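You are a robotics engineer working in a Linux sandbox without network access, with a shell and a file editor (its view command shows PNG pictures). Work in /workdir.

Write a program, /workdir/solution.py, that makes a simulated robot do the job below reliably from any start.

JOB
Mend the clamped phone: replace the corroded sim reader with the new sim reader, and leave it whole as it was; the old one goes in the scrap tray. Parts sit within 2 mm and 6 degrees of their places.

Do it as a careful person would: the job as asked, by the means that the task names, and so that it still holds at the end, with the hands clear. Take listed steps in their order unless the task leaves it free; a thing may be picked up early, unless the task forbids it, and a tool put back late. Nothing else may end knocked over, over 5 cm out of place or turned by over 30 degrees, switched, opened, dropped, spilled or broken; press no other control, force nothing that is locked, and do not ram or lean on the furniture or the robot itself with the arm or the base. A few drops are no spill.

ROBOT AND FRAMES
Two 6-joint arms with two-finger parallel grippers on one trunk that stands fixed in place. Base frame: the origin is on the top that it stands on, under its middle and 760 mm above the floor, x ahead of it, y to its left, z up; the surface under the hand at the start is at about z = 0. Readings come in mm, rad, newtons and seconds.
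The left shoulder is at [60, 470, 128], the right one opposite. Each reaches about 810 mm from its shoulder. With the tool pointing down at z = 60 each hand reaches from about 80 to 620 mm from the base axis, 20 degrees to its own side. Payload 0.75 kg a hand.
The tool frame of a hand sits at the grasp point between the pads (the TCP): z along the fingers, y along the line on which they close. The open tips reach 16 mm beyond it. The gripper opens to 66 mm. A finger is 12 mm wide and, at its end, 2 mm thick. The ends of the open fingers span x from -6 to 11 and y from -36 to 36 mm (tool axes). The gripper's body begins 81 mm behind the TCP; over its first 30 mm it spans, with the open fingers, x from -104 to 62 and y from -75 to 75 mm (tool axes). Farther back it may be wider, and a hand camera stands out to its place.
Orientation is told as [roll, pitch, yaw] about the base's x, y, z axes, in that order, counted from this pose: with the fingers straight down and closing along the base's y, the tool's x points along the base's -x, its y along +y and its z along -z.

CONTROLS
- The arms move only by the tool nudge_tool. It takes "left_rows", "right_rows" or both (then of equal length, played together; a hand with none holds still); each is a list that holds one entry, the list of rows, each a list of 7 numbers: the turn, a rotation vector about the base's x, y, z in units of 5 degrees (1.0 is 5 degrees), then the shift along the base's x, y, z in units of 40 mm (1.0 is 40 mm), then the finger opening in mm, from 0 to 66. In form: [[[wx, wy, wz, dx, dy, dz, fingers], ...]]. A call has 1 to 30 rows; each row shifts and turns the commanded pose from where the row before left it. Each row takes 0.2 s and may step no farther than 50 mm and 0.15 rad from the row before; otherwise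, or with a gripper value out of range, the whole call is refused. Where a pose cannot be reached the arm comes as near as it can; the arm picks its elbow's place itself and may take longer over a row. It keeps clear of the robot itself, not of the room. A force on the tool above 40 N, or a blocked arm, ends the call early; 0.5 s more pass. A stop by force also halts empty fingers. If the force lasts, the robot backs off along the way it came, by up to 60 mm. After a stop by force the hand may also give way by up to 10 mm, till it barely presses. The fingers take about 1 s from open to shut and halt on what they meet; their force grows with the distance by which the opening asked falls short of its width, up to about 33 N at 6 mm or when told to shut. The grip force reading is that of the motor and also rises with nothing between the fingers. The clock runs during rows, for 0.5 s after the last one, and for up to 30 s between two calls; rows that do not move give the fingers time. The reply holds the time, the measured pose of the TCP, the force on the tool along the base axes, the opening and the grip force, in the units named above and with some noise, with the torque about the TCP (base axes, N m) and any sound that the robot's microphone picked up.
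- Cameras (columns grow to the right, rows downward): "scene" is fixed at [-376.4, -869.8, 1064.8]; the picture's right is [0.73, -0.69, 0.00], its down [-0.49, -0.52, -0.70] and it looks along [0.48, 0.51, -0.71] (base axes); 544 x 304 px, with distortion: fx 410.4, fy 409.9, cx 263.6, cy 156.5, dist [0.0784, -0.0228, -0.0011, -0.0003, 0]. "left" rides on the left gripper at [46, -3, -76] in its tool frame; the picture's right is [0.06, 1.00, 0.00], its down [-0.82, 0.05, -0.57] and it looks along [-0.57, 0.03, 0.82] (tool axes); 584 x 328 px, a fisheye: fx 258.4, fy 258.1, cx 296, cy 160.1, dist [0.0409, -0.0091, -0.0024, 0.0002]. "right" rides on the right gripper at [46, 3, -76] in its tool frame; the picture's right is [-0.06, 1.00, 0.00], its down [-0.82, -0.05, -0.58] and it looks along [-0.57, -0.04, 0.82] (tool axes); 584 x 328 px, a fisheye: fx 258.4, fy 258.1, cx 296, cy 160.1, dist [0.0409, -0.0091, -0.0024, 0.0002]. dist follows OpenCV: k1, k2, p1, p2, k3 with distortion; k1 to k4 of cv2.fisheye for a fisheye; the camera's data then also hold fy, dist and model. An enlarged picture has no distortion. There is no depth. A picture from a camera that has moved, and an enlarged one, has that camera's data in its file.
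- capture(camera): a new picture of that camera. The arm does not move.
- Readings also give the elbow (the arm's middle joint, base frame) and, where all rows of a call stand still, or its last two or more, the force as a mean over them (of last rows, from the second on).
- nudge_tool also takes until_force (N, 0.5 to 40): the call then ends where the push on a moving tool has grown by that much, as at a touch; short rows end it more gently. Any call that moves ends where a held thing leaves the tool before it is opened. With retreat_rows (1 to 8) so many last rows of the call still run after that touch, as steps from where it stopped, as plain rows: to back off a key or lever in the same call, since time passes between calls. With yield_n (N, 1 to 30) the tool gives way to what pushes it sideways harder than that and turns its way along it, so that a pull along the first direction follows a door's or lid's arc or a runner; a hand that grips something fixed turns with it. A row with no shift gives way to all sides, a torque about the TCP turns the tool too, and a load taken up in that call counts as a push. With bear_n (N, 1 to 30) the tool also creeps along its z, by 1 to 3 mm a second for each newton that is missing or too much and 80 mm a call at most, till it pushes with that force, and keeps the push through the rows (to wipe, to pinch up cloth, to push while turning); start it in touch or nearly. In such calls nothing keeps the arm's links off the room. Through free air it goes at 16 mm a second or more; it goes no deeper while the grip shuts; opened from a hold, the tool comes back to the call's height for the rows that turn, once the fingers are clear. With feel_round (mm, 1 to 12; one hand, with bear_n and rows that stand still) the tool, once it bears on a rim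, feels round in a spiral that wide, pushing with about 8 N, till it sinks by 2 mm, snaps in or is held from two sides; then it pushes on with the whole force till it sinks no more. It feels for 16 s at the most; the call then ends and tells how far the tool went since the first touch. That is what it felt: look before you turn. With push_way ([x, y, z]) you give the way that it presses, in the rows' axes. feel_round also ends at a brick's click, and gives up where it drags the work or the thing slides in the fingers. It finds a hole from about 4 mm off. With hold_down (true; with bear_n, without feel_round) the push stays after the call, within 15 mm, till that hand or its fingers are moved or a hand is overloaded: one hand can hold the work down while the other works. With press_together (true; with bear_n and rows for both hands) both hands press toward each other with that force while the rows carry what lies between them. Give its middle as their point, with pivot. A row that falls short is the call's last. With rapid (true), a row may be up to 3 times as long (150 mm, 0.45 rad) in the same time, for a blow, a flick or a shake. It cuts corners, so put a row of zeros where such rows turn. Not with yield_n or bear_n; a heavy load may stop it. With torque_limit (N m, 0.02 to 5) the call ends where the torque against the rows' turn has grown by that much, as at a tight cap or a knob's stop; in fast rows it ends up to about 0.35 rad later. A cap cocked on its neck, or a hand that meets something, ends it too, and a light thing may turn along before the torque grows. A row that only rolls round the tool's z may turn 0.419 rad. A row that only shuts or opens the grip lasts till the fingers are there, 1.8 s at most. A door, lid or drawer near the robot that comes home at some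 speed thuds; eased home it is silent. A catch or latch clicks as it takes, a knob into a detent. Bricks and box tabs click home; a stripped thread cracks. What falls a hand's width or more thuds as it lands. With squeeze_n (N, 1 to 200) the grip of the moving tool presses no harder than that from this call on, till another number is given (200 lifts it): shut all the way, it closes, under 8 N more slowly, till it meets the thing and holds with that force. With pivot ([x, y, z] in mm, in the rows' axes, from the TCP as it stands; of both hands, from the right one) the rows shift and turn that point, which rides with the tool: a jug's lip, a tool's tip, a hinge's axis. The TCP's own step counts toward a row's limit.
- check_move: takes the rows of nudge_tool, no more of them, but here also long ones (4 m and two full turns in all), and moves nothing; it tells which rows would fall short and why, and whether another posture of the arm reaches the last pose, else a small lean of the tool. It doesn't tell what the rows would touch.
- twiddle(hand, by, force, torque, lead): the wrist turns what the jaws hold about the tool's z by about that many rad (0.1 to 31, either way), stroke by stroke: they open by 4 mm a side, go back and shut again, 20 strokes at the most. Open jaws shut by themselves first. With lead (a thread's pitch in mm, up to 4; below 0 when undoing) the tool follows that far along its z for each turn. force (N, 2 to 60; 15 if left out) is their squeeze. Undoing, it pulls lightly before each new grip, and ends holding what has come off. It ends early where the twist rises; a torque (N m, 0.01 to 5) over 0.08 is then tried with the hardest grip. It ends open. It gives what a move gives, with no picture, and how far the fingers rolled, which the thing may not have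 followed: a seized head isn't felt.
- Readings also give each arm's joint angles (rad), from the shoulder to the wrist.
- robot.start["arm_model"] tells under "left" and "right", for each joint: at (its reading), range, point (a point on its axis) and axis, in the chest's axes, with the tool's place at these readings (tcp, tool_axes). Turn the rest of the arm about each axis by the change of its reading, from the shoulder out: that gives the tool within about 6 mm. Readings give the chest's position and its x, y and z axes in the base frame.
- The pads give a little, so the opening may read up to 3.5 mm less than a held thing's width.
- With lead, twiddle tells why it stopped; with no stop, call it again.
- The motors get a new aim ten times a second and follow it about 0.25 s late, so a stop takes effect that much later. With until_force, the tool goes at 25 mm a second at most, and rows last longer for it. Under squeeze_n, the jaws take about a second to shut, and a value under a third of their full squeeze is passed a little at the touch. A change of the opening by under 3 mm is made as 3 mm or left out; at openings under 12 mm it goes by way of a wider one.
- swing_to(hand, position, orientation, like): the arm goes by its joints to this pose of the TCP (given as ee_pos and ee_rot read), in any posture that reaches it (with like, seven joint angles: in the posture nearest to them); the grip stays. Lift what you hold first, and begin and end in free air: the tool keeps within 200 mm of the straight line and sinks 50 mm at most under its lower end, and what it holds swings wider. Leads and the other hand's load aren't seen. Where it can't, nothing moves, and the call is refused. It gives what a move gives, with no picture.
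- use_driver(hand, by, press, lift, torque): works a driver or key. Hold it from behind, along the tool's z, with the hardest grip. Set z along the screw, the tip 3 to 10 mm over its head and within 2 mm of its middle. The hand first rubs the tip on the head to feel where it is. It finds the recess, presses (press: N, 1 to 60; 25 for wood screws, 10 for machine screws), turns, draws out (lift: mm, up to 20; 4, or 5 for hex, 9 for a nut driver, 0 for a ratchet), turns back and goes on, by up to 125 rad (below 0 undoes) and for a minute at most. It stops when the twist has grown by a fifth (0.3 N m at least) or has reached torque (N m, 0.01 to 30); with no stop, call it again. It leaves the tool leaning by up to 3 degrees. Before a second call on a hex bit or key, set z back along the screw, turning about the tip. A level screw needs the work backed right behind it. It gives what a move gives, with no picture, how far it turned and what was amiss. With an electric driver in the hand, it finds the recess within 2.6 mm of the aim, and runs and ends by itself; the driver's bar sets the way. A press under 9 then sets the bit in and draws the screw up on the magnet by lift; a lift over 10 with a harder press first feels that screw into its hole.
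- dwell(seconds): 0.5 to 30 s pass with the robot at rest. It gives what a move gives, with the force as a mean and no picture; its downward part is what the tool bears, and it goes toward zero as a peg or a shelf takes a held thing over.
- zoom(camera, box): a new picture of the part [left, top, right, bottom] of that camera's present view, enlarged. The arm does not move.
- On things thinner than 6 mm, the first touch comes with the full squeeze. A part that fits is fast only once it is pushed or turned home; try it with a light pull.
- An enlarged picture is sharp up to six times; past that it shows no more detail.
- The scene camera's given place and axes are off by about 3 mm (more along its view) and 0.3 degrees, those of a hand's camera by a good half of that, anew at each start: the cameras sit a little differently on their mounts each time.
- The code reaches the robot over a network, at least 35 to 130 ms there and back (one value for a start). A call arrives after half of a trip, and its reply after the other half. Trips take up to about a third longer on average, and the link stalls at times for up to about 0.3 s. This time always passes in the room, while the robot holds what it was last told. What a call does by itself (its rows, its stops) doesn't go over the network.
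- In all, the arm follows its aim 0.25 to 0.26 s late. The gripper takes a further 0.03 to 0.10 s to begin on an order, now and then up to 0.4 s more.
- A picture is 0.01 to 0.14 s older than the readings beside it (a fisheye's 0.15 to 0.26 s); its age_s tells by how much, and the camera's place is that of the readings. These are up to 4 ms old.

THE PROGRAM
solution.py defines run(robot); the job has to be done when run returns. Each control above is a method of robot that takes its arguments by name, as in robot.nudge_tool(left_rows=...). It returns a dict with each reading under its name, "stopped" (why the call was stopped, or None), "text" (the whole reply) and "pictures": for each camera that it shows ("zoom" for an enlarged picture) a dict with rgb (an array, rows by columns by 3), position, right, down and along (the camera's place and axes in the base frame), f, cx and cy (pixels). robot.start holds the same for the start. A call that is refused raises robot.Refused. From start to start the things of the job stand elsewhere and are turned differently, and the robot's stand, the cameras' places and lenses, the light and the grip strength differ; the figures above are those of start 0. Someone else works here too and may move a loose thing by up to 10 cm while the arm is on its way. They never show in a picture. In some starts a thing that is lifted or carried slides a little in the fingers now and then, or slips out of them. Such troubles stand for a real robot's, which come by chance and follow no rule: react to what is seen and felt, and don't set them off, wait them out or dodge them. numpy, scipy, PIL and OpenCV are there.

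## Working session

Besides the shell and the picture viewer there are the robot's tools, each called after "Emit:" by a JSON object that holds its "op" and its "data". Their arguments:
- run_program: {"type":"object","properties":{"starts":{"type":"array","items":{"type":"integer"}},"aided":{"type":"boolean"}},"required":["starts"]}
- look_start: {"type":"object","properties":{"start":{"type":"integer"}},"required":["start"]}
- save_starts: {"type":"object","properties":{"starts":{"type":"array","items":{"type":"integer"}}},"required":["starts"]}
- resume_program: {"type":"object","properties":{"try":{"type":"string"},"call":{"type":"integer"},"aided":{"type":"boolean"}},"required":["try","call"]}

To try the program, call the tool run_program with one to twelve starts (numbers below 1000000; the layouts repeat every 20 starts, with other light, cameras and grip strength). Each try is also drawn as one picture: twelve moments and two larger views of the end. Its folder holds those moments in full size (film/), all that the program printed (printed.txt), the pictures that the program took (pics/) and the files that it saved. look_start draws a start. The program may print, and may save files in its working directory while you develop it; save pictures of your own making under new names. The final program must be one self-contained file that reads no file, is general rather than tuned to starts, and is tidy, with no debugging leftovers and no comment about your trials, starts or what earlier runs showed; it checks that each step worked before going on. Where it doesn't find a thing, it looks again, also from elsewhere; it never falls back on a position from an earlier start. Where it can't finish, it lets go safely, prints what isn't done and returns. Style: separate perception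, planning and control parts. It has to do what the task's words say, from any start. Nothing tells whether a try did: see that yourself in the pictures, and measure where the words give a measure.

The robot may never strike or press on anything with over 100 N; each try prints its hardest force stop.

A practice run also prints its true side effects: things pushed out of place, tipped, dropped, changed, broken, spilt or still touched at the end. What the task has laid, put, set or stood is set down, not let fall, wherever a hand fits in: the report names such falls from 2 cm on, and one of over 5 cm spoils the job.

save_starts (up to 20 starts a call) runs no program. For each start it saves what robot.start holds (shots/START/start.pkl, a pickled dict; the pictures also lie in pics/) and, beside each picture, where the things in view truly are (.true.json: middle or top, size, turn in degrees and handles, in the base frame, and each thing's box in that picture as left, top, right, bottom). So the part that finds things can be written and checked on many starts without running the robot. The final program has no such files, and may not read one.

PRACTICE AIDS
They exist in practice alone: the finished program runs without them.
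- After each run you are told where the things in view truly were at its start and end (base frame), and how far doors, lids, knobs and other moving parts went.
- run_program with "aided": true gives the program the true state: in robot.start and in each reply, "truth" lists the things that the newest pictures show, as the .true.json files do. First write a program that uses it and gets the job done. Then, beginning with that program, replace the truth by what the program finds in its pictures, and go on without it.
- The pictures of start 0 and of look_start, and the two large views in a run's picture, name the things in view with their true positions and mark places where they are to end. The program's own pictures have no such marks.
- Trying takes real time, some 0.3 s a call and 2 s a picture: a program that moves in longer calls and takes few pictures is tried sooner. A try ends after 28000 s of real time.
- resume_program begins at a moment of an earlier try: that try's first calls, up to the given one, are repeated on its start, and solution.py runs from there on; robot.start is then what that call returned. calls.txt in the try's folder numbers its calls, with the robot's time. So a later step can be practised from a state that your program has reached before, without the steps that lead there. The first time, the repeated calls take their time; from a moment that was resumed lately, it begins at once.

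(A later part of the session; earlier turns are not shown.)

```bash
cd /workdir && ls && wc -l src/*.py && cat build.sh exp.py dbg.py
```

```text
an1.py
an2.py
an3.py
an4.py
an5.py
an6.py
an7.py
an8.py
an9.py
build.sh
cam.py
dbg.py
dev.py
ed.py
exp.py
exp2.py
fit.py
id1.py
id2.py
id3.py
kin.py
lg.py
m1.py
m2.py
m3.pkl
m3.py
m4.py
m5.pkl
m5.py
m6.pkl
m6.py
m7.py
m8.py
mont.py
o1.py
old
pics
poses005.pkl
runs
shots
solution.py
src
start0
t1.py
t2.py
tr.sh
xl.py
xlib.py
   15 src/00_head.py
   75 src/10_geometry.py
  187 src/20_tracking.py
   90 src/30_models.py
   81 src/40_finding.py
  229 src/50_arm.py
   91 src/55_eyes.py
  175 src/60_things.py
  113 src/70_planning.py
  387 src/80_job.py
 1443 total
#!/bin/bash
# build.sh [main.py]: debug build
cd /workdir; cat src/[0-9]*.py dbg.py "$@" > solution.py
def run(robot):
    import io,contextlib
    robot=Spy(robot); out=io.StringIO()
    with contextlib.redirect_stdout(out):
        try: Repair(robot).run()
        except Exception: _tb.print_exc(file=out)
    robot.save(); open('trace.txt','w').write(out.getvalue())
    print('\n'.join(l.strip()[:110] for l in out.getvalue().split('\n') if l.startswith(('Setback:','The phone','Giving')) or 'Error' in l)[-700:])


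np.set_printoptions(precision=2, suppress=True, linewidth=200)
import pickle as _pk, traceback as _tb
_D = dict(depth=0, spy=None, k=0)
def trace(*a):
    print('  ' * _D['depth'] + ' '.join(str(round(float(v), 2)) if isinstance(v, (float, np.floating)) else str(v) for v in a), flush=True)
class Spy:
    def __init__(s, robot): s.r = robot; s.start = robot.start; s.Refused = robot.Refused; s.n = 0; s.log = []; _D['spy'] = s
    def __getattr__(s, name):
        def f(**k):
            r = getattr(s.r, name)(**k); s.n += 1
            s.log.append((name, k, {a: b for a, b in r.items() if a != 'pictures'}))
            extra = [l for l in r['text'].split('\n') if not l.startswith(('left_', 'right_', 'chest', 'clock', 'left joints', 'right joints', 'stops so far'))]
            if name not in ('zoom', 'capture', 'dwell') and (extra or r['stopped']): trace('!! [%d t=%.0f]' % (s.n, r.get('clock', 0)), r['stopped'], extra)
            return r
        return f
    def save(s): _pk.dump(s.log, open('log.pkl', 'wb'))
def _fmt(v):
    if isinstance(v, Hand): return v.arm.side
    if isinstance(v, Thing): return v.name
    if isinstance(v, np.ndarray) and v.shape == (4, 4): return '<%.1f %.1f %.1f yaw %.1f tilt %.1f>' % (*v[:3, 3], np.degrees(yaw_of(v)), np.degrees(min(tilt_of(v), np.pi - tilt_of(v))))
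    if isinstance(v, View): return 'view'
    if isinstance(v, (tuple, list)): return '(' + ','.join(_fmt(a) for a in v) + ')'
    if isinstance(v, (float, np.floating)): return '%.2f' % v
    if isinstance(v, np.ndarray) and v.shape == (6,): return _st(v)
    return str(v)
def _st(s): return '[%.2f %.2f %.2f | %.1f %.1f %.1f]' % (*s[:3], *np.degrees(s[3:]))
def _wrap(cls, name):
    f = getattr(cls, name)
    def g(self, *a, **k):
        trace('#%d' % _D['spy'].n, name, *map(_fmt, a)); _D['depth'] += 1
        try:
            r = f(self, *a, **k)
            if r is not None: trace('->', _fmt(r))
            return r
        except (Setback, GiveUp) as e: trace('** raised', repr(e)); raise
        finally: _D['depth'] -= 1
    setattr(cls, name, g)
for _n, _f in list(vars(Repair).items()):
    if callable(_f) and not _n.startswith('__') and _n not in ('move', 'make_way_for', 'see', 'holder_of', 'attempt', 'place_in_tray', 'free_spot', 'rest', 'let_go_of_clamp', 'empty_hands', 'check_seat', 'hold_clamp_down', 'press'): _wrap(Repair, _n)
def _patch(cls, name):
    def deco(g):
        f = getattr(cls, name); setattr(cls, name, lambda self, *a, **k: g(f, self, *a, **k))
    return deco
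@_patch(Thing, 'match')
def _(f, self, view, guess, spread, **k):
    m = f(self, view, guess, spread, **k); _D['k'] += 1; T = m.pose if m else guess
    im = view.rgb[:, :, ::-1].astype(np.uint8).copy(); cv2.drawContours(im, cv2.findContours(view.blind, cv2.RETR_LIST, cv2.CHAIN_APPROX_SIMPLE)[0], -1, (255, 255, 0), 1)
    e = self.edges(inv(T)[:3, 3], True); fo, n, ok, iv = find_edges(view, T, e, 3); u = view.project(apply(T, e.points)); g = ok & (np.abs(((fo - u) * n).sum(1)) < 1.5)
    for p, a, b, c in zip(u, g, ok, iv):
        if c: cv2.circle(im, tuple(int(k * 16) for k in p), 20, (0, 255, 0) if a else (0, 255, 255) if b else (255, 0, 255), -1, cv2.LINE_AA, 4)
    cv2.imwrite('m%03d.jpg' % _D['k'], im, [1, 88])
    if not m or m.share < .8: _pk.dump((view.rgb.astype(np.uint8), {a: b for a, b in vars(view).items() if a != 'rgb'}, guess, spread, self.name), open('m%03d.pkl' % _D['k'], 'wb'))
    trace('m%03d' % _D['k'], self.name, *((m.agreeing, m.share, _st(to_step(inv(guess) @ m.pose))) if m else ('NO MATCH',)))
    return m
_lis = lies_in_seat
def lies_in_seat(part, phone):
    trace('seat error', part.name, _st(to_step(inv(phone.pose @ part.seat) @ part.pose))); return _lis(part, phone)
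@_patch(Arm, 'sink')
def _(f, self, depth):
    t = self.tip; _D['quiet'] = True
    try: f(self, depth)
    finally: _D['quiet'] = False
    trace('sink', depth, 'went', _st(gap(self.tip, t)), 'to', self.tip[:3, 3], 'F', self.read('contact_force'))
@_patch(Survey, 'add')
def _(f, self, eye, view, match):
    f(self, eye, view, match)
    trace('     survey', self.state[:2], np.degrees(self.state[2]), np.degrees(eye.arm.offsets), _fmt(eye.camera_of(view) @ match.pose))
@_patch(Eye, 'find_fingers')
def _(f, self):
    r = f(self); trace('fingers', self.arm.side, r, to_step(inv(self.read_mount) @ self.mount)[:3]); return r
@_patch(Sight, 'picture')
def _(f, self, hand, points):
    v = f(self, hand, points)
    if hand.held: h = inv(hand.hold); trace('     tip in part', h[:3, 3], np.degrees(rotvec(h[:3, :3] @ POINTING_DOWN.T @ (np.eye(3) if h[0, 0] < 0 else np.diag([-1, -1, 1.])))))
    return v
@_patch(Arm, 'go_to')
def _(f, self, goal, within=6.0, height_within=None, tries=6):
    n = _D['spy'].n; _D['quiet'] = True
    try: r = f(self, goal, within, height_within, tries)
    finally: _D['quiet'] = False
    if not r or within < 1.6: trace('go', self.side, 'ok' if r else 'FAILED', _D['spy'].n - n, 'steps', _fmt(goal), _st(gap(self.tip, goal)), self.read('contact_force'))
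    return r
@_patch(Arm, 'step_to')
def _(f, self, goal, **k):
    q = _D.get('quiet'); _D['quiet'] = True
    try: r = f(self, goal, **k)
    finally: _D['quiet'] = q
    if not q: trace('step', self.tip[:3, 3], _st(gap(self.tip, goal)), self.read('contact_force'))
    return r
@_patch(Arm, 'send')
def _(f, self, *a, **k):
    r = f(self, *a, **k)
    if not _D.get('quiet'): trace('send', self.side, self.tip[:3, 3], 'F', self.read('contact_force'), 'w', self.width, 'cmd-read', (self.command - self.read_tip)[:3, 3], 'L', self.reading['left_contact_force'][2], self.reading.get('left_still pressing with', ''), k.get('bear_n', ''))
    return r
```

```bash
cd /workdir && cat src/80_job.py
```

```text
# ======================================================================================================
# Control: the job
# ======================================================================================================

ATTEMPTS = 8


class Repair:
    """Each step of the job starts from whatever state the things are in, so it can be repeated after a setback."""

    def __init__(self, robot):
        self.left, self.right = Hand(robot, "left"), Hand(robot, "right")
        self.hands = self.right, self.left
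        reader = dict(size=(20, 16, 4.6), seat=(BAY, 0, 25.05), grip_at=(0, 0, 2.5), lead_in=1.8, guided=1.0,
                      clicks=True, either_way=True)
        self.old_reader = Part("old SIM reader", edges=None, **reader)
        self.new_reader = Part("new SIM reader", edges=new_reader_edges, pattern=new_reader_pattern(), **reader)
        self.battery = Part("battery", (54, 36, 5.8), battery_edges, seat=(BAY, 0, 29.9), grip_at=(0, 0, 2.2),
                            lead_in=6.0, guided=2.4, clicks=False)
        self.cover = Part("cover", (112, 47.6, 13.9), cover_edges, seat=(0, 0, 24.1), grip_at=(6, 0, 5.0),
                          lead_in=12.0, guided=6.0, clicks=True, colour=is_red)
        self.phone = Phone([self.old_reader, self.battery, self.cover], self.new_reader)
        self.tray = Thing("scrap tray", (80, 60, 16), tray_edges, colour=is_yellow)
        self.sight = Sight(self.phone, self.hands)
        self.holding_down = False

    # ----- moving -----

    def move(self, hand, goal, within=6.0, height_within=None, tries=6):
        """Goes to a pose, by way of a height that clears everything."""
        arm = hand.arm
        clear = CLEAR_HEIGHT + (hand.held.grip_at[2, 3] if hand.held else 4)
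        miss = gap(goal, arm.tip)
        if np.hypot(*miss[:2]) > 12 or np.linalg.norm(miss[3:]) > 0.25:
            if arm.tip[2, 3] < clear - 2:
                arm.go_to(raised(arm.tip, clear - arm.tip[2, 3]), within=5)
            if goal[2, 3] < clear:
                arm.go_to(raised(goal, clear - goal[2, 3]), within=8)
        there = arm.go_to(goal, within, height_within, tries)
        if hand.has_lost_part:
            raise Setback(f"the {hand.held.name} slipped out")
        return there

    def rest(self, hand):
        self.move(hand, resting_pose(hand, self.phone), within=20)

    def make_way_for(self, hand):
        self.let_go_of_clamp()
        self.rest(self.left if hand is self.right else self.right)

    def holder_of(self, part):
        return next((hand for hand in self.hands if hand.held is part), None)

    # ----- looking -----

    def find(self, thing, hands=None, spread=ROUGH):
        """Seeks a thing round its last pose from one viewpoint after another, with the nearer hand first."""
        self.empty_hands()
        around = thing.pose
        for hand in hands or sorted(self.hands, key=lambda hand: hand.own_end * (around[1, 3] - 60)):
            self.make_way_for(hand)
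            for goal, place in search_views(hand, around):
                self.move(hand, goal, within=15)
                if self.sight.spot(hand, thing, place, spread):
                    return
        raise GiveUp(f"the {thing.name} was not found")

    def see(self, hand, thing, spreads=(KNOWN, ROUGH)):
        """Measures a thing anew from where the hand is, and gives the picture."""
        for spread in spreads:
            view = self.sight.check(hand, thing, spread)
            if view:
                return view
        thing.lost = True
        raise Setback(f"the {thing.name} is not where it was")

    def survey_bench(self):
        """Finds the phone and calibrates both arms and their cameras by it."""
        self.phone.pose = flat_pose(320, -20, 0, -np.pi / 2)
        for hand in self.hands:
            hand.arm.go_to(resting_pose(hand, self.phone), within=20)
        for hand in reversed(self.hands):
            self.find(self.phone, [hand], UNCALIBRATED)
            hand.eye.find_fingers()
            for distance, swing in ((180, 0.9), (190, -0.4), (150, 0.2)):
                self.move(hand, viewpoint(hand, self.phone.pose[:3, 3] + 25 * UP, distance, swing), within=10)
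                if not self.sight.check(hand, self.phone, UNCALIBRATED):
                    self.find(self.phone, [hand], UNCALIBRATED)
        self.sight.survey.expect_jolts()
        self.tray.pose = self.phone.pose @ shift(195, -10, 10)
        self.new_reader.pose = self.phone.pose @ shift(-150, 0, 10)
        self.find(self.tray)

    # ----- holding the clamp down -----

    def hold_clamp_down(self):
        if self.holding_down:
            return
        arm = self.left.arm
        self.make_way_for(self.left)
        arm.set_fingers(HOLDER_OPENING)
        self.move(self.left, holder_pose(self.phone, 32), within=3)
        self.see(self.left, self.phone)
        arm.go_to(holder_pose(self.phone, 16), within=1.8, height_within=3)
        arm.go_to(holder_pose(self.phone, 3), within=1.5, height_within=2)
        self.holding_down = True
        arm.bear(18, hold_down=True)

    def let_go_of_clamp(self):
        if self.holding_down:
            self.holding_down = False
            self.left.arm.bear(1)
            self.left.arm.go_to(holder_pose(self.phone, 40), within=6)

    # ----- taking and setting down -----

    def grip(self, hand, part, goal):
        """Shuts the fingers on a part. If they catch its surroundings instead, they try again a little higher."""
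        arm, opening = hand.arm, hand.arm.opening
        arm.go_to(raised(goal, part.size[2] - part.grip_at[2, 3] + 4), within=2, height_within=2)
        for higher in (0.0, 0.5, 1.0):
            arm.go_to(raised(goal, higher), within=1.3, height_within=0.45, tries=10)
            hand.hold = inv(shift(z=arm.tip[2, 3] - goal[2, 3]) @ goal) @ part.pose
            arm.set_fingers(0)
            too_wide = arm.width - (part.size[1] - 1.1)
            if abs(too_wide) < 1.6:
                return
            if too_wide < 0:
                break
            arm.set_fingers(opening)
        raise Setback(f"the fingers missed the {part.name}")

    def take_out(self, part):
        """Pulls a part off the phone with the right hand, while the left one holds the clamp down."""
        hand, arm = self.right, self.right.arm
        if self.phone.lost:
            self.find(self.phone)
        self.hold_clamp_down()
        arm.set_fingers(part.size[1] + 12)
        self.move(hand, raised(hand_pose(self.phone.pose @ part.seat @ part.grip_at), 26), within=3)
        view = self.see(hand, self.phone)
        seat = self.phone.pose @ part.seat
        if not part.disturbed:
            part.pose, part.lost = seat, False
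            if not part.colour:
                part.learn_looks(view, inv(hand.eye.camera_of(view)) @ seat)
        elif not self.sight.measure(hand, view, part, [seat], ASKEW):
            part.lost = True
            self.phone.stack.remove(part)
            return
        part.disturbed = True
        self.grip(hand, part, hand_pose(upright(part.pose) @ part.grip_at))
        start = arm.tip[2, 3]
        for _ in range(16):
            arm.pull(4)
            if arm.width < part.size[1] - 4:
                raise Setback(f"the fingers slipped off the {part.name}")
            if arm.tip[2, 3] > start + part.lead_in + 3:
                break
        else:
            raise Setback(f"the {part.name} does not come off")
        self.phone.stack.remove(part)
        self.lift(hand, part)
        self.move(hand, displaced(arm.tip, self.phone, (45, 0, 0)))

    def lift(self, hand, part):
        hand.held, part.pose, arm = part, None, hand.arm
        self.move(hand, raised(arm.tip, CLEAR_HEIGHT + part.grip_at[2, 3] - arm.tip[2, 3]), within=4)
        self.sight.picture(hand, [])

    def pick_up(self, part, destination):
        """Takes a loose part, if possible with a hand that can bring it to a destination."""
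        if part.lost:
            self.find(part)
        if part.either_way and abs(wrapped(yaw_of(part.pose) - yaw_of(destination))) > np.pi / 2:
            part.pose = part.pose @ flat_pose(0, 0, 0, np.pi)
        hand, turn = choose_grip(part, self.hands, (destination, self.free_spot(part, self.hands), part.pose))
        self.make_way_for(hand)
        hand.arm.set_fingers(part.size[1] + 12)
        self.move(hand, raised(hand_pose(upright(part.pose) @ part.grip_at, turn), 26), within=3)
        self.see(hand, part, (ROUGH,))
        self.grip(hand, part, hand_pose(upright(part.pose) @ part.grip_at, turn))
        self.lift(hand, part)
        return hand

    def fetch(self, part, destination):
        """Gives the hand that holds a part ready for a destination, after a change of grip on the bench if need be."""
        for _ in range(3):
            hand = self.holder_of(part) or self.pick_up(part, destination)
            if can_bring(hand, destination):
                return hand
            self.set_down(hand, self.free_spot(part, self.hands))
        raise Setback(f"the {part.name} can't be gripped well")

    def release(self, hand):
        part, arm = hand.held, hand.arm
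        part.pose, hand.held = hand.held_pose, None
        arm.set_fingers(part.size[1] + 9)
        arm.go_to(raised(arm.tip, 26), within=4)

    def set_down(self, hand, place):
        part = hand.held
        if (inv(self.phone.pose) @ place)[0, 3] < 5:
            self.make_way_for(hand)
        self.move(hand, raised(place @ inv(hand.hold), 28))
        self.sight.picture(hand, [])
        self.move(hand, raised(place @ inv(hand.hold), 6), within=3)
        hand.arm.sink(hand.held_pose[2, 3] - place[2, 3] + 1.0)
        self.release(hand)
        if not self.sight.check(hand, part, ROUGH):
            self.find(part)

    def empty_hands(self):
        for hand in self.hands:
            if hand.held:
                self.set_down(hand, self.free_spot(hand.held, [hand]))

    def free_spot(self, part, hands):
        others = [thing for thing in (*self.phone.parts, self.tray)
                  if thing is not part and thing.pose is not None and thing not in self.phone.stack]
        for place in spots_aside(self.phone, part):
            if (all(clearance(part, place, other) > 25 for other in others)
                    and all(hand.arm.reaches(raised(hand_pose(place, home_turn(hand)), 45)) for hand in hands)):
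                return place
        raise GiveUp(f"there is no room to lay the {part.name} aside")

    # ----- fitting -----

    def look_before_covering(self):
        """The held cover hides the phone, so the empty hand measures it from where it will fit the cover."""
        hand, cover = self.right, self.cover
        if cover.lost:
            self.find(cover)
        if cover.pose is None or clearance(cover, cover.pose, self.phone) < 0:
            self.lay_aside(cover)
        self.make_way_for(hand)
        self.move(hand, raised(hand_pose(self.phone.pose @ cover.seat @ cover.grip_at, home_turn(hand)), 30), within=3)
        self.see(hand, self.phone)

    def lower_into_seat(self, hand):
        """Lowers the held part, and lifts it again where it strays sideways before the seat guides it."""
        part, arm = hand.held, hand.arm

        def goal():
            return self.phone.pose @ part.seat @ inv(hand.hold)

        if part is self.cover:
            self.move(hand, displaced(goal() @ shift(45), self.phone, (0, -62, 26)))
            if not self.sight.confirms(hand, self.phone):
                raise Setback("the phone is not where it was")
        else:
            self.move(hand, raised(goal(), 21), within=3)
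            self.see(hand, self.phone)
        for _ in range(5):
            self.move(hand, arm.poised_over(goal(), part.lead_in + 4), within=2)
            if part is self.cover:
                self.sight.picture(hand, [])
            else:
                self.see(hand, self.phone)
            if not can_bring(hand, self.phone.pose @ part.seat):
                raise Setback(f"the {part.name} has slid in the fingers")
            self.move(hand, arm.poised_over(goal(), part.lead_in + 2), within=0.5, height_within=1.2, tries=12)
            arm.sink(gap(arm.tip, goal())[2] - part.guided)
            if np.hypot(*gap(arm.tip, goal())[:2]) < 0.9:
                break
        arm.sink(gap(arm.tip, goal())[2] + 1.0)

    def press(self, hand, force):
        """Presses down and eases off again."""
        hand.arm.bear(force)
        hand.arm.bear(2)

    def press_home(self, hand, part):
        """Presses a part that lies in its seat with the shut finger tips, till it is heard or felt to be home."""
        arm = hand.arm
        turn = np.pi * (abs(wrapped(yaw_of(arm.tip) - yaw_of(self.phone.pose))) < np.pi / 2)
        top = hand_pose(self.phone.pose @ part.seat @ shift(z=part.size[2]), turn)
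        arm.set_fingers(0)
        for force in (22, 28, 30):
            arm.go_to(raised(top, 5), within=1.2, height_within=1.5)
            self.press(hand, force)
            proud = arm.tip[2, 3] - top[2, 3]
            snapped = arm.sounds.rfind("snap") > arm.sounds.rfind("pop")
            if snapped or not part.clicks and proud < 1.0:
                break
        arm.go_to(raised(top, 24), within=4)
        arm.set_fingers(part.size[1] + 12)
        if not snapped and proud > 1.0:
            raise Setback(f"the {part.name} does not go home")

    def check_seat(self, hand, part):
        view = self.see(hand, self.phone)
        part.lost = not self.sight.measure(hand, view, part, [self.phone.pose @ part.seat, part.pose], ASKEW)
        if part.lost or not lies_in_seat(part, self.phone):
            raise Setback(f"the {part.name} is not in its seat")

    # ----- the steps -----

    def lay_aside(self, part):
        if part in self.phone.stack:
            self.take_out(part)
        place = self.free_spot(part, [self.right])
        self.set_down(self.fetch(part, place), place)

    def scrap(self, part):
        if part in self.phone.stack:
            self.take_out(part)
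        for thing in (self.tray, part):
            if thing.lost:
                self.find(thing)
        if self.holder_of(part) or not lies_in_tray(part, self.tray):
            hand = self.fetch(part, place_in_tray(self.tray, self.phone))
            self.make_way_for(hand)
            self.move(hand, raised(place_in_tray(self.tray, self.phone) @ inv(hand.hold), 29), within=5)
            self.see(hand, self.tray, (ROUGH,))
            self.set_down(hand, place_in_tray(self.tray, self.phone))
        if not lies_in_tray(part, self.tray):
            raise Setback(f"the {part.name} is not in the tray")

    def fit(self, part):
        if self.phone.lost:
            self.find(self.phone)
        if part is self.cover:
            self.look_before_covering()
        hand = self.fetch(part, self.phone.pose @ part.seat)
        hand.arm.sounds = ""
        self.lower_into_seat(hand)
        self.press(hand, 16)
        self.release(hand)
        self.check_seat(hand, part)
        self.press_home(hand, part)
        self.check_seat(hand, part)
        self.phone.stack.append(part)
        part.disturbed = False

    def recover(self):
        """After a setback, notes a lost part, and takes empty fingers off what they touch."""
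        for hand in self.hands:
            arm = hand.arm
            if hand is self.left:
                self.let_go_of_clamp()
            if hand.held:
                arm.send()
            if hand.has_lost_part:
                hand.held.pose, hand.held.lost, hand.held = upright(hand.held_pose), True, None
            if not hand.held and arm.opening == 0 and arm.width > 2:
                arm.set_fingers(min(arm.width + 9, OPEN))
            if arm.tip[2, 3] < CLEAR_HEIGHT:
                arm.go_to(raised(arm.tip, CLEAR_HEIGHT + 6 - arm.tip[2, 3]))
            if not hand.held and arm.opening == 0:
                arm.set_fingers(OPEN)

    def attempt(self, step, *parts):
        for count in range(ATTEMPTS):
            try:
                if count:
                    self.recover()
                return step(*parts)
            except Setback as setback:
                print(f"Setback: {setback}.")
        raise GiveUp("it went wrong too often")

    def clear_hands(self):
        self.empty_hands()
        self.let_go_of_clamp()
        for hand in self.hands:
            self.rest(hand)

    def run(self):
        steps = [("find the phone", self.survey_bench),
                 ("take the cover off", self.lay_aside, self.cover),
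                 ("take the battery out", self.lay_aside, self.battery),
                 ("put the old SIM reader in the scrap tray", self.scrap, self.old_reader),
                 ("fit the new SIM reader", self.fit, self.new_reader),
                 ("put the battery back", self.fit, self.battery),
                 ("close the cover", self.fit, self.cover)]
        try:
            while steps:
                self.attempt(*steps[0][1:])
                steps.pop(0)
            print("The phone is mended.")
        except GiveUp as reason:
            print(f"Giving up, as {reason}. Not done: {', '.join(step[0] for step in steps)}.")
            self.recover()
        self.attempt(self.clear_hands)
```

```bash
cd /workdir && cat src/50_arm.py src/00_head.py
```

```text
# ======================================================================================================
# Control: one arm
# ======================================================================================================

TIP = shift(4, 0, 16)
OPEN = 66.0
TURNING_JOINTS = [0, 1, 3, 4, 5, 6]
SHOULDER, ELBOW, ROLL = 1, 2, 5
DEAD_BAND = np.array([3.5, 15.0, 4.0, 1.5, 1.5, 2.0]) * 1e-3
RUN_UP = np.array([9.0, -52.0, 28.0, 4.0, -26.0, 8.0]) * 1e-3
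RUN_IN = (1.0, 1.0, 0.6, 0.35, 0.18, 0.08, 0.03, 0.0)
STRAIGHTEST_ELBOW = 0.45


class Setback(Exception):
    """A step went wrong in a way that another attempt may mend."""


class GiveUp(Exception):
    """The job can't be finished."""


class Chain:
    """An arm's kinematics as the robot tells them, from its joints to the point between the finger tips."""

    def __init__(self, start, side):
        model = start["arm_model"][side]
        chest = pose(np.array(start["chest axes"]).T, start["chest position"])
        self.rest = np.array(model["at"])[TURNING_JOINTS]
        self.ranges = np.array(model["range"])[TURNING_JOINTS]
        self.points = apply(chest, model["point"])[TURNING_JOINTS]
        self.axes = unit(np.array(model["axis"])[TURNING_JOINTS] @ chest[:3, :3].T)
        axes = Rotation.from_matrix(np.array(model["tool_axes"]).T).as_matrix()
        self.rest_tip = chest @ pose(axes, model["tcp"]) @ TIP

    def _links(self, joints):
        links = [np.eye(4)]
        for axis, point, angle in zip(self.axes, self.points, joints - self.rest):
            turn = rot(axis * angle)
            links.append(links[-1] @ pose(turn, point - turn @ point))
        return links

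    def forward(self, joints):
        return self._links(joints)[-1] @ self.rest_tip

    def jacobian(self, joints):
        links = self._links(joints)
        tip = (links[-1] @ self.rest_tip)[:3, 3]
        axes = np.array([link[:3, :3] @ axis for link, axis in zip(links, self.axes)])
        points = np.array([apply(link, point) for link, point in zip(links, self.points)])
        return np.vstack([np.cross(axes, tip - points).T, axes.T])

    def inverse(self, goal, joints):
        joints, weights = np.array(joints), np.array([1, 1, 1, 200, 200, 200.0])
        for _ in range(60):
            miss = gap(goal, self.forward(joints)) * weights
            if np.linalg.norm(miss) < 1e-3:
                break
            slope = self.jacobian(joints) * weights[:, None]
            step = np.linalg.solve(slope.T @ slope + np.eye(6), slope.T @ miss)
            joints += step * min(1, 0.3 / np.abs(step).max())
        joints[ROLL] = wrapped(joints[ROLL])
        return joints


class Arm:
    """Moves the point between one hand's finger tips to true poses, in spite of friction and joint offsets.

    Friction lets each joint lag behind its aim by up to its dead band; `slack` is that lag at present, and
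    `lead` is how far the aims must lie from the joints' goals in a landing.
    """

    def __init__(self, robot, side):
        self.robot, self.side = robot, side
        self.chain = Chain(robot.start, side)
        self.reading = robot.start
        self.offsets = np.zeros(6)
        self.command = pose(POINTING_DOWN, self.read("ee_pos")) @ TIP
        self.slack, self.lead, self.landings = np.zeros(6), np.zeros(6), 0
        self.opening = OPEN
        self.sounds = ""
        self.settled = True

    def _note(self, reply):
        self.reading = reply
        self.sounds += str(reply.get("heard", ""))

    def read(self, name):
        return np.array(self.reading[f"{self.side}_{name}"])

    @property
    def width(self):
        return float(self.read("gripper_width"))

    @property
    def read_tip(self):
        return pose(Rotation.from_euler("xyz", self.read("ee_rot")).as_matrix() @ POINTING_DOWN,
                    self.read("ee_pos")) @ TIP

    @property
    def joints(self):
        """The joint readings, refined by the finer reading of the pose."""
        coarse = self.read("joint angles")[TURNING_JOINTS]
        weights = 1 / np.array([0.2] * 3 + [4e-4] * 3)
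        slope = self.chain.jacobian(coarse) * weights[:, None]
        miss = gap(self.read_tip, self.chain.forward(coarse)) * weights
        return coarse + np.linalg.solve(slope.T @ slope + np.eye(6) / 6e-4 ** 2, slope.T @ miss)

    def correction(self, joints, offsets):
        """What turns a pose that is read at these joint readings into the true one."""
        return self.chain.forward(joints + offsets) @ inv(self.chain.forward(joints))

    @property
    def tip(self):
        return self.correction(self.joints, self.offsets) @ self.read_tip

    def joints_for(self, goal):
        return self.chain.inverse(goal, self.joints + self.offsets) - self.offsets

    def reaches(self, goal, spare=0.05):
        """Whether the arm gets to a pose, with so much to spare in each joint and more in the elbow."""
        joints = self.joints_for(goal)
        low, high = self.chain.ranges.T
        return bool(np.linalg.norm(gap(goal, self.chain.forward(joints + self.offsets))) < 0.1
                    and joints[ELBOW] > STRAIGHTEST_ELBOW + 5 * spare
                    and np.all((joints > low + spare) & (joints < high - spare)))

    @property
    def aim(self):
        return self.chain.inverse(self.command, self.joints)

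    def _rows(self, start, end, row_mm):
        """Rows between two commanded poses. The robot rounds each shift to 0.1 mm, so they keep to that grid."""
        start, end = start @ inv(TIP), end @ inv(TIP)
        step = gap(end, start)
        count = int(max(1, np.ceil(np.linalg.norm(step[:3]) / row_mm), np.ceil(np.linalg.norm(step[3:]) / 0.14)))
        shifts = np.diff(np.round(np.linspace(start[:3, 3], end[:3, 3], count + 1), 1), axis=0)
        return [[float(v) for v in (*np.degrees(step[3:]) / 5 / count, *by / 40, self.opening)] for by in shifts]

    def send(self, *aims, still=4, row_mm=25.0, **options):
        """Takes the command along straight lines through these joint aims."""
        path = [self.command, *map(self.chain.forward, aims)]
        rows = [row for start, end in zip(path, path[1:]) for row in self._rows(start, end, row_mm)]
        rows += [[0, 0, 0, 0, 0, 0, float(self.opening)]] * still
        before, self.settled = self.aim - self.joints, still >= 6
        for first in range(0, len(rows), 30):
            self._note(self.robot.nudge_tool(**{f"{self.side}_rows": [rows[first:first + 30]]}, **options))
            if self.reading["stopped"]:
                break
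        self.command = path[-1]
        if self.reading["stopped"] or "now the measured one" in self.reading["text"]:
            self.command, self.landings = self.read_tip, 0
        self.slack = np.clip(self.slack + self.aim - self.joints - before, -DEAD_BAND, DEAD_BAND)
        if self.reading["stopped"]:
            raise Setback(f"the {self.side} arm was stopped: {self.reading['stopped']}")

    def step_to(self, goal):
        """One coarse move to a true pose, which first takes up the slack of every joint."""
        joints = self.joints
        turn = self.joints_for(goal) - joints
        aim = self.aim + DEAD_BAND * np.sign(turn) - self.slack
        halfway = [aim + turn / 2] if abs(turn[ROLL]) > 2 else []
        self.send(aim, *halfway, aim + turn)
        turned = np.abs(self.joints - joints) > 0.02
        self.slack[turned], self.landings = (DEAD_BAND * np.sign(turn))[turned], 0

    def land(self, goal):
        """One fine move. A short run-up brings each joint in from the same side every time, the tip from above."""
        slack = -DEAD_BAND * np.sign(RUN_UP)
        if not self.landings:
            self.lead = self.aim - self.joints - self.slack + slack
        aim = self.joints_for(goal) + self.lead
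        lifted = aim + RUN_UP * (np.arange(6) == SHOULDER)
        self.send(lifted, *(aim + RUN_UP * share for share in RUN_IN), still=6)
        self.slack, self.landings = slack, self.landings + 1
        self.lead += (aim - self.joints - self.lead) / min(self.landings, 2.5)

    def go_to(self, goal, within=6.0, height_within=None, tries=6):
        """Moves till the tip is that near a true pose, sideways and in height. Tells whether it is."""
        if not self.reaches(goal, spare=0.0):
            raise Setback(f"the {self.side} hand can't reach there")
        for left in range(tries, -1, -1):
            miss = gap(goal, self.tip)
            if (np.hypot(*miss[:2]) < within and abs(miss[2]) < (height_within or within)
                    and np.linalg.norm(miss[3:]) < 0.015 + within * 0.005 and (self.landings or within > 3)):
                return True
            near = np.hypot(*miss[:2]) < 12 and abs(miss[2]) < 35 and np.linalg.norm(miss[3:]) < 0.15
            if left:
                (self.land if near and within <= 3 else self.step_to)(goal)
        return False

    def _upward(self, wrist):
        """The joint turns that lift the tip straight up by 1 mm; `wrist` weighs the wrist's part in them."""
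        slope = self.chain.jacobian(self.joints + self.offsets)[:3]
        weighted = slope.T * np.array([1, 1, 1, wrist, wrist, 0])[:, None]
        return weighted @ np.linalg.solve(slope @ weighted, UP)

    def poised_over(self, goal, height):
        """The pose from which sinking by that height leads to a goal."""
        return self.chain.forward(self.joints_for(goal) + self.offsets + self._upward(0) * height)

    def sink(self, depth):
        """Goes straight down after a landing, with no joint turning back."""
        steps = np.linspace(0, depth, 3 + int(depth / 2))[1:]
        self.send(*(self.aim - self._upward(0) * steps[:, None]))

    def pull(self, height):
        """Goes straight up, sharing the load between the shoulder and the elbow."""
        upward = self._upward(12)
        slack = np.where(np.abs(upward) > 2e-4, DEAD_BAND * np.sign(upward), self.slack)
        aim = self.aim + slack - self.slack
        self.send(aim, aim + upward * height / 2, aim + upward * height, still=3)
        self.slack, self.landings = slack, 0

    def bear(self, force, **options):
        """Pushes straight down with a force."""
        self.send(still=10, bear_n=force, push_way=[0, 0, -1], **options)
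        self.landings = 0

    def settle(self):
        if not self.settled:
            self._note(self.robot.dwell(seconds=0.6))
            self.settled = True

    def set_fingers(self, opening):
        self.opening = opening
        self.send()
"""Replace the corroded SIM reader of a clamped phone with a new one.

The cover and the battery come off and are laid aside, the old reader goes into the scrap tray, and the new
reader, the battery and the cover are pressed home. The arms' readings are several degrees off, so every
grip and every fit is aimed by matching models of the parts to the hand cameras' pictures.

Lengths are in mm, angles in rad, forces in N; a pose is a 4 x 4 matrix.
"""
from dataclasses import dataclass

import cv2
import numpy as np
from scipy.ndimage import gaussian_filter1d
from scipy.spatial.transform import Rotation
```

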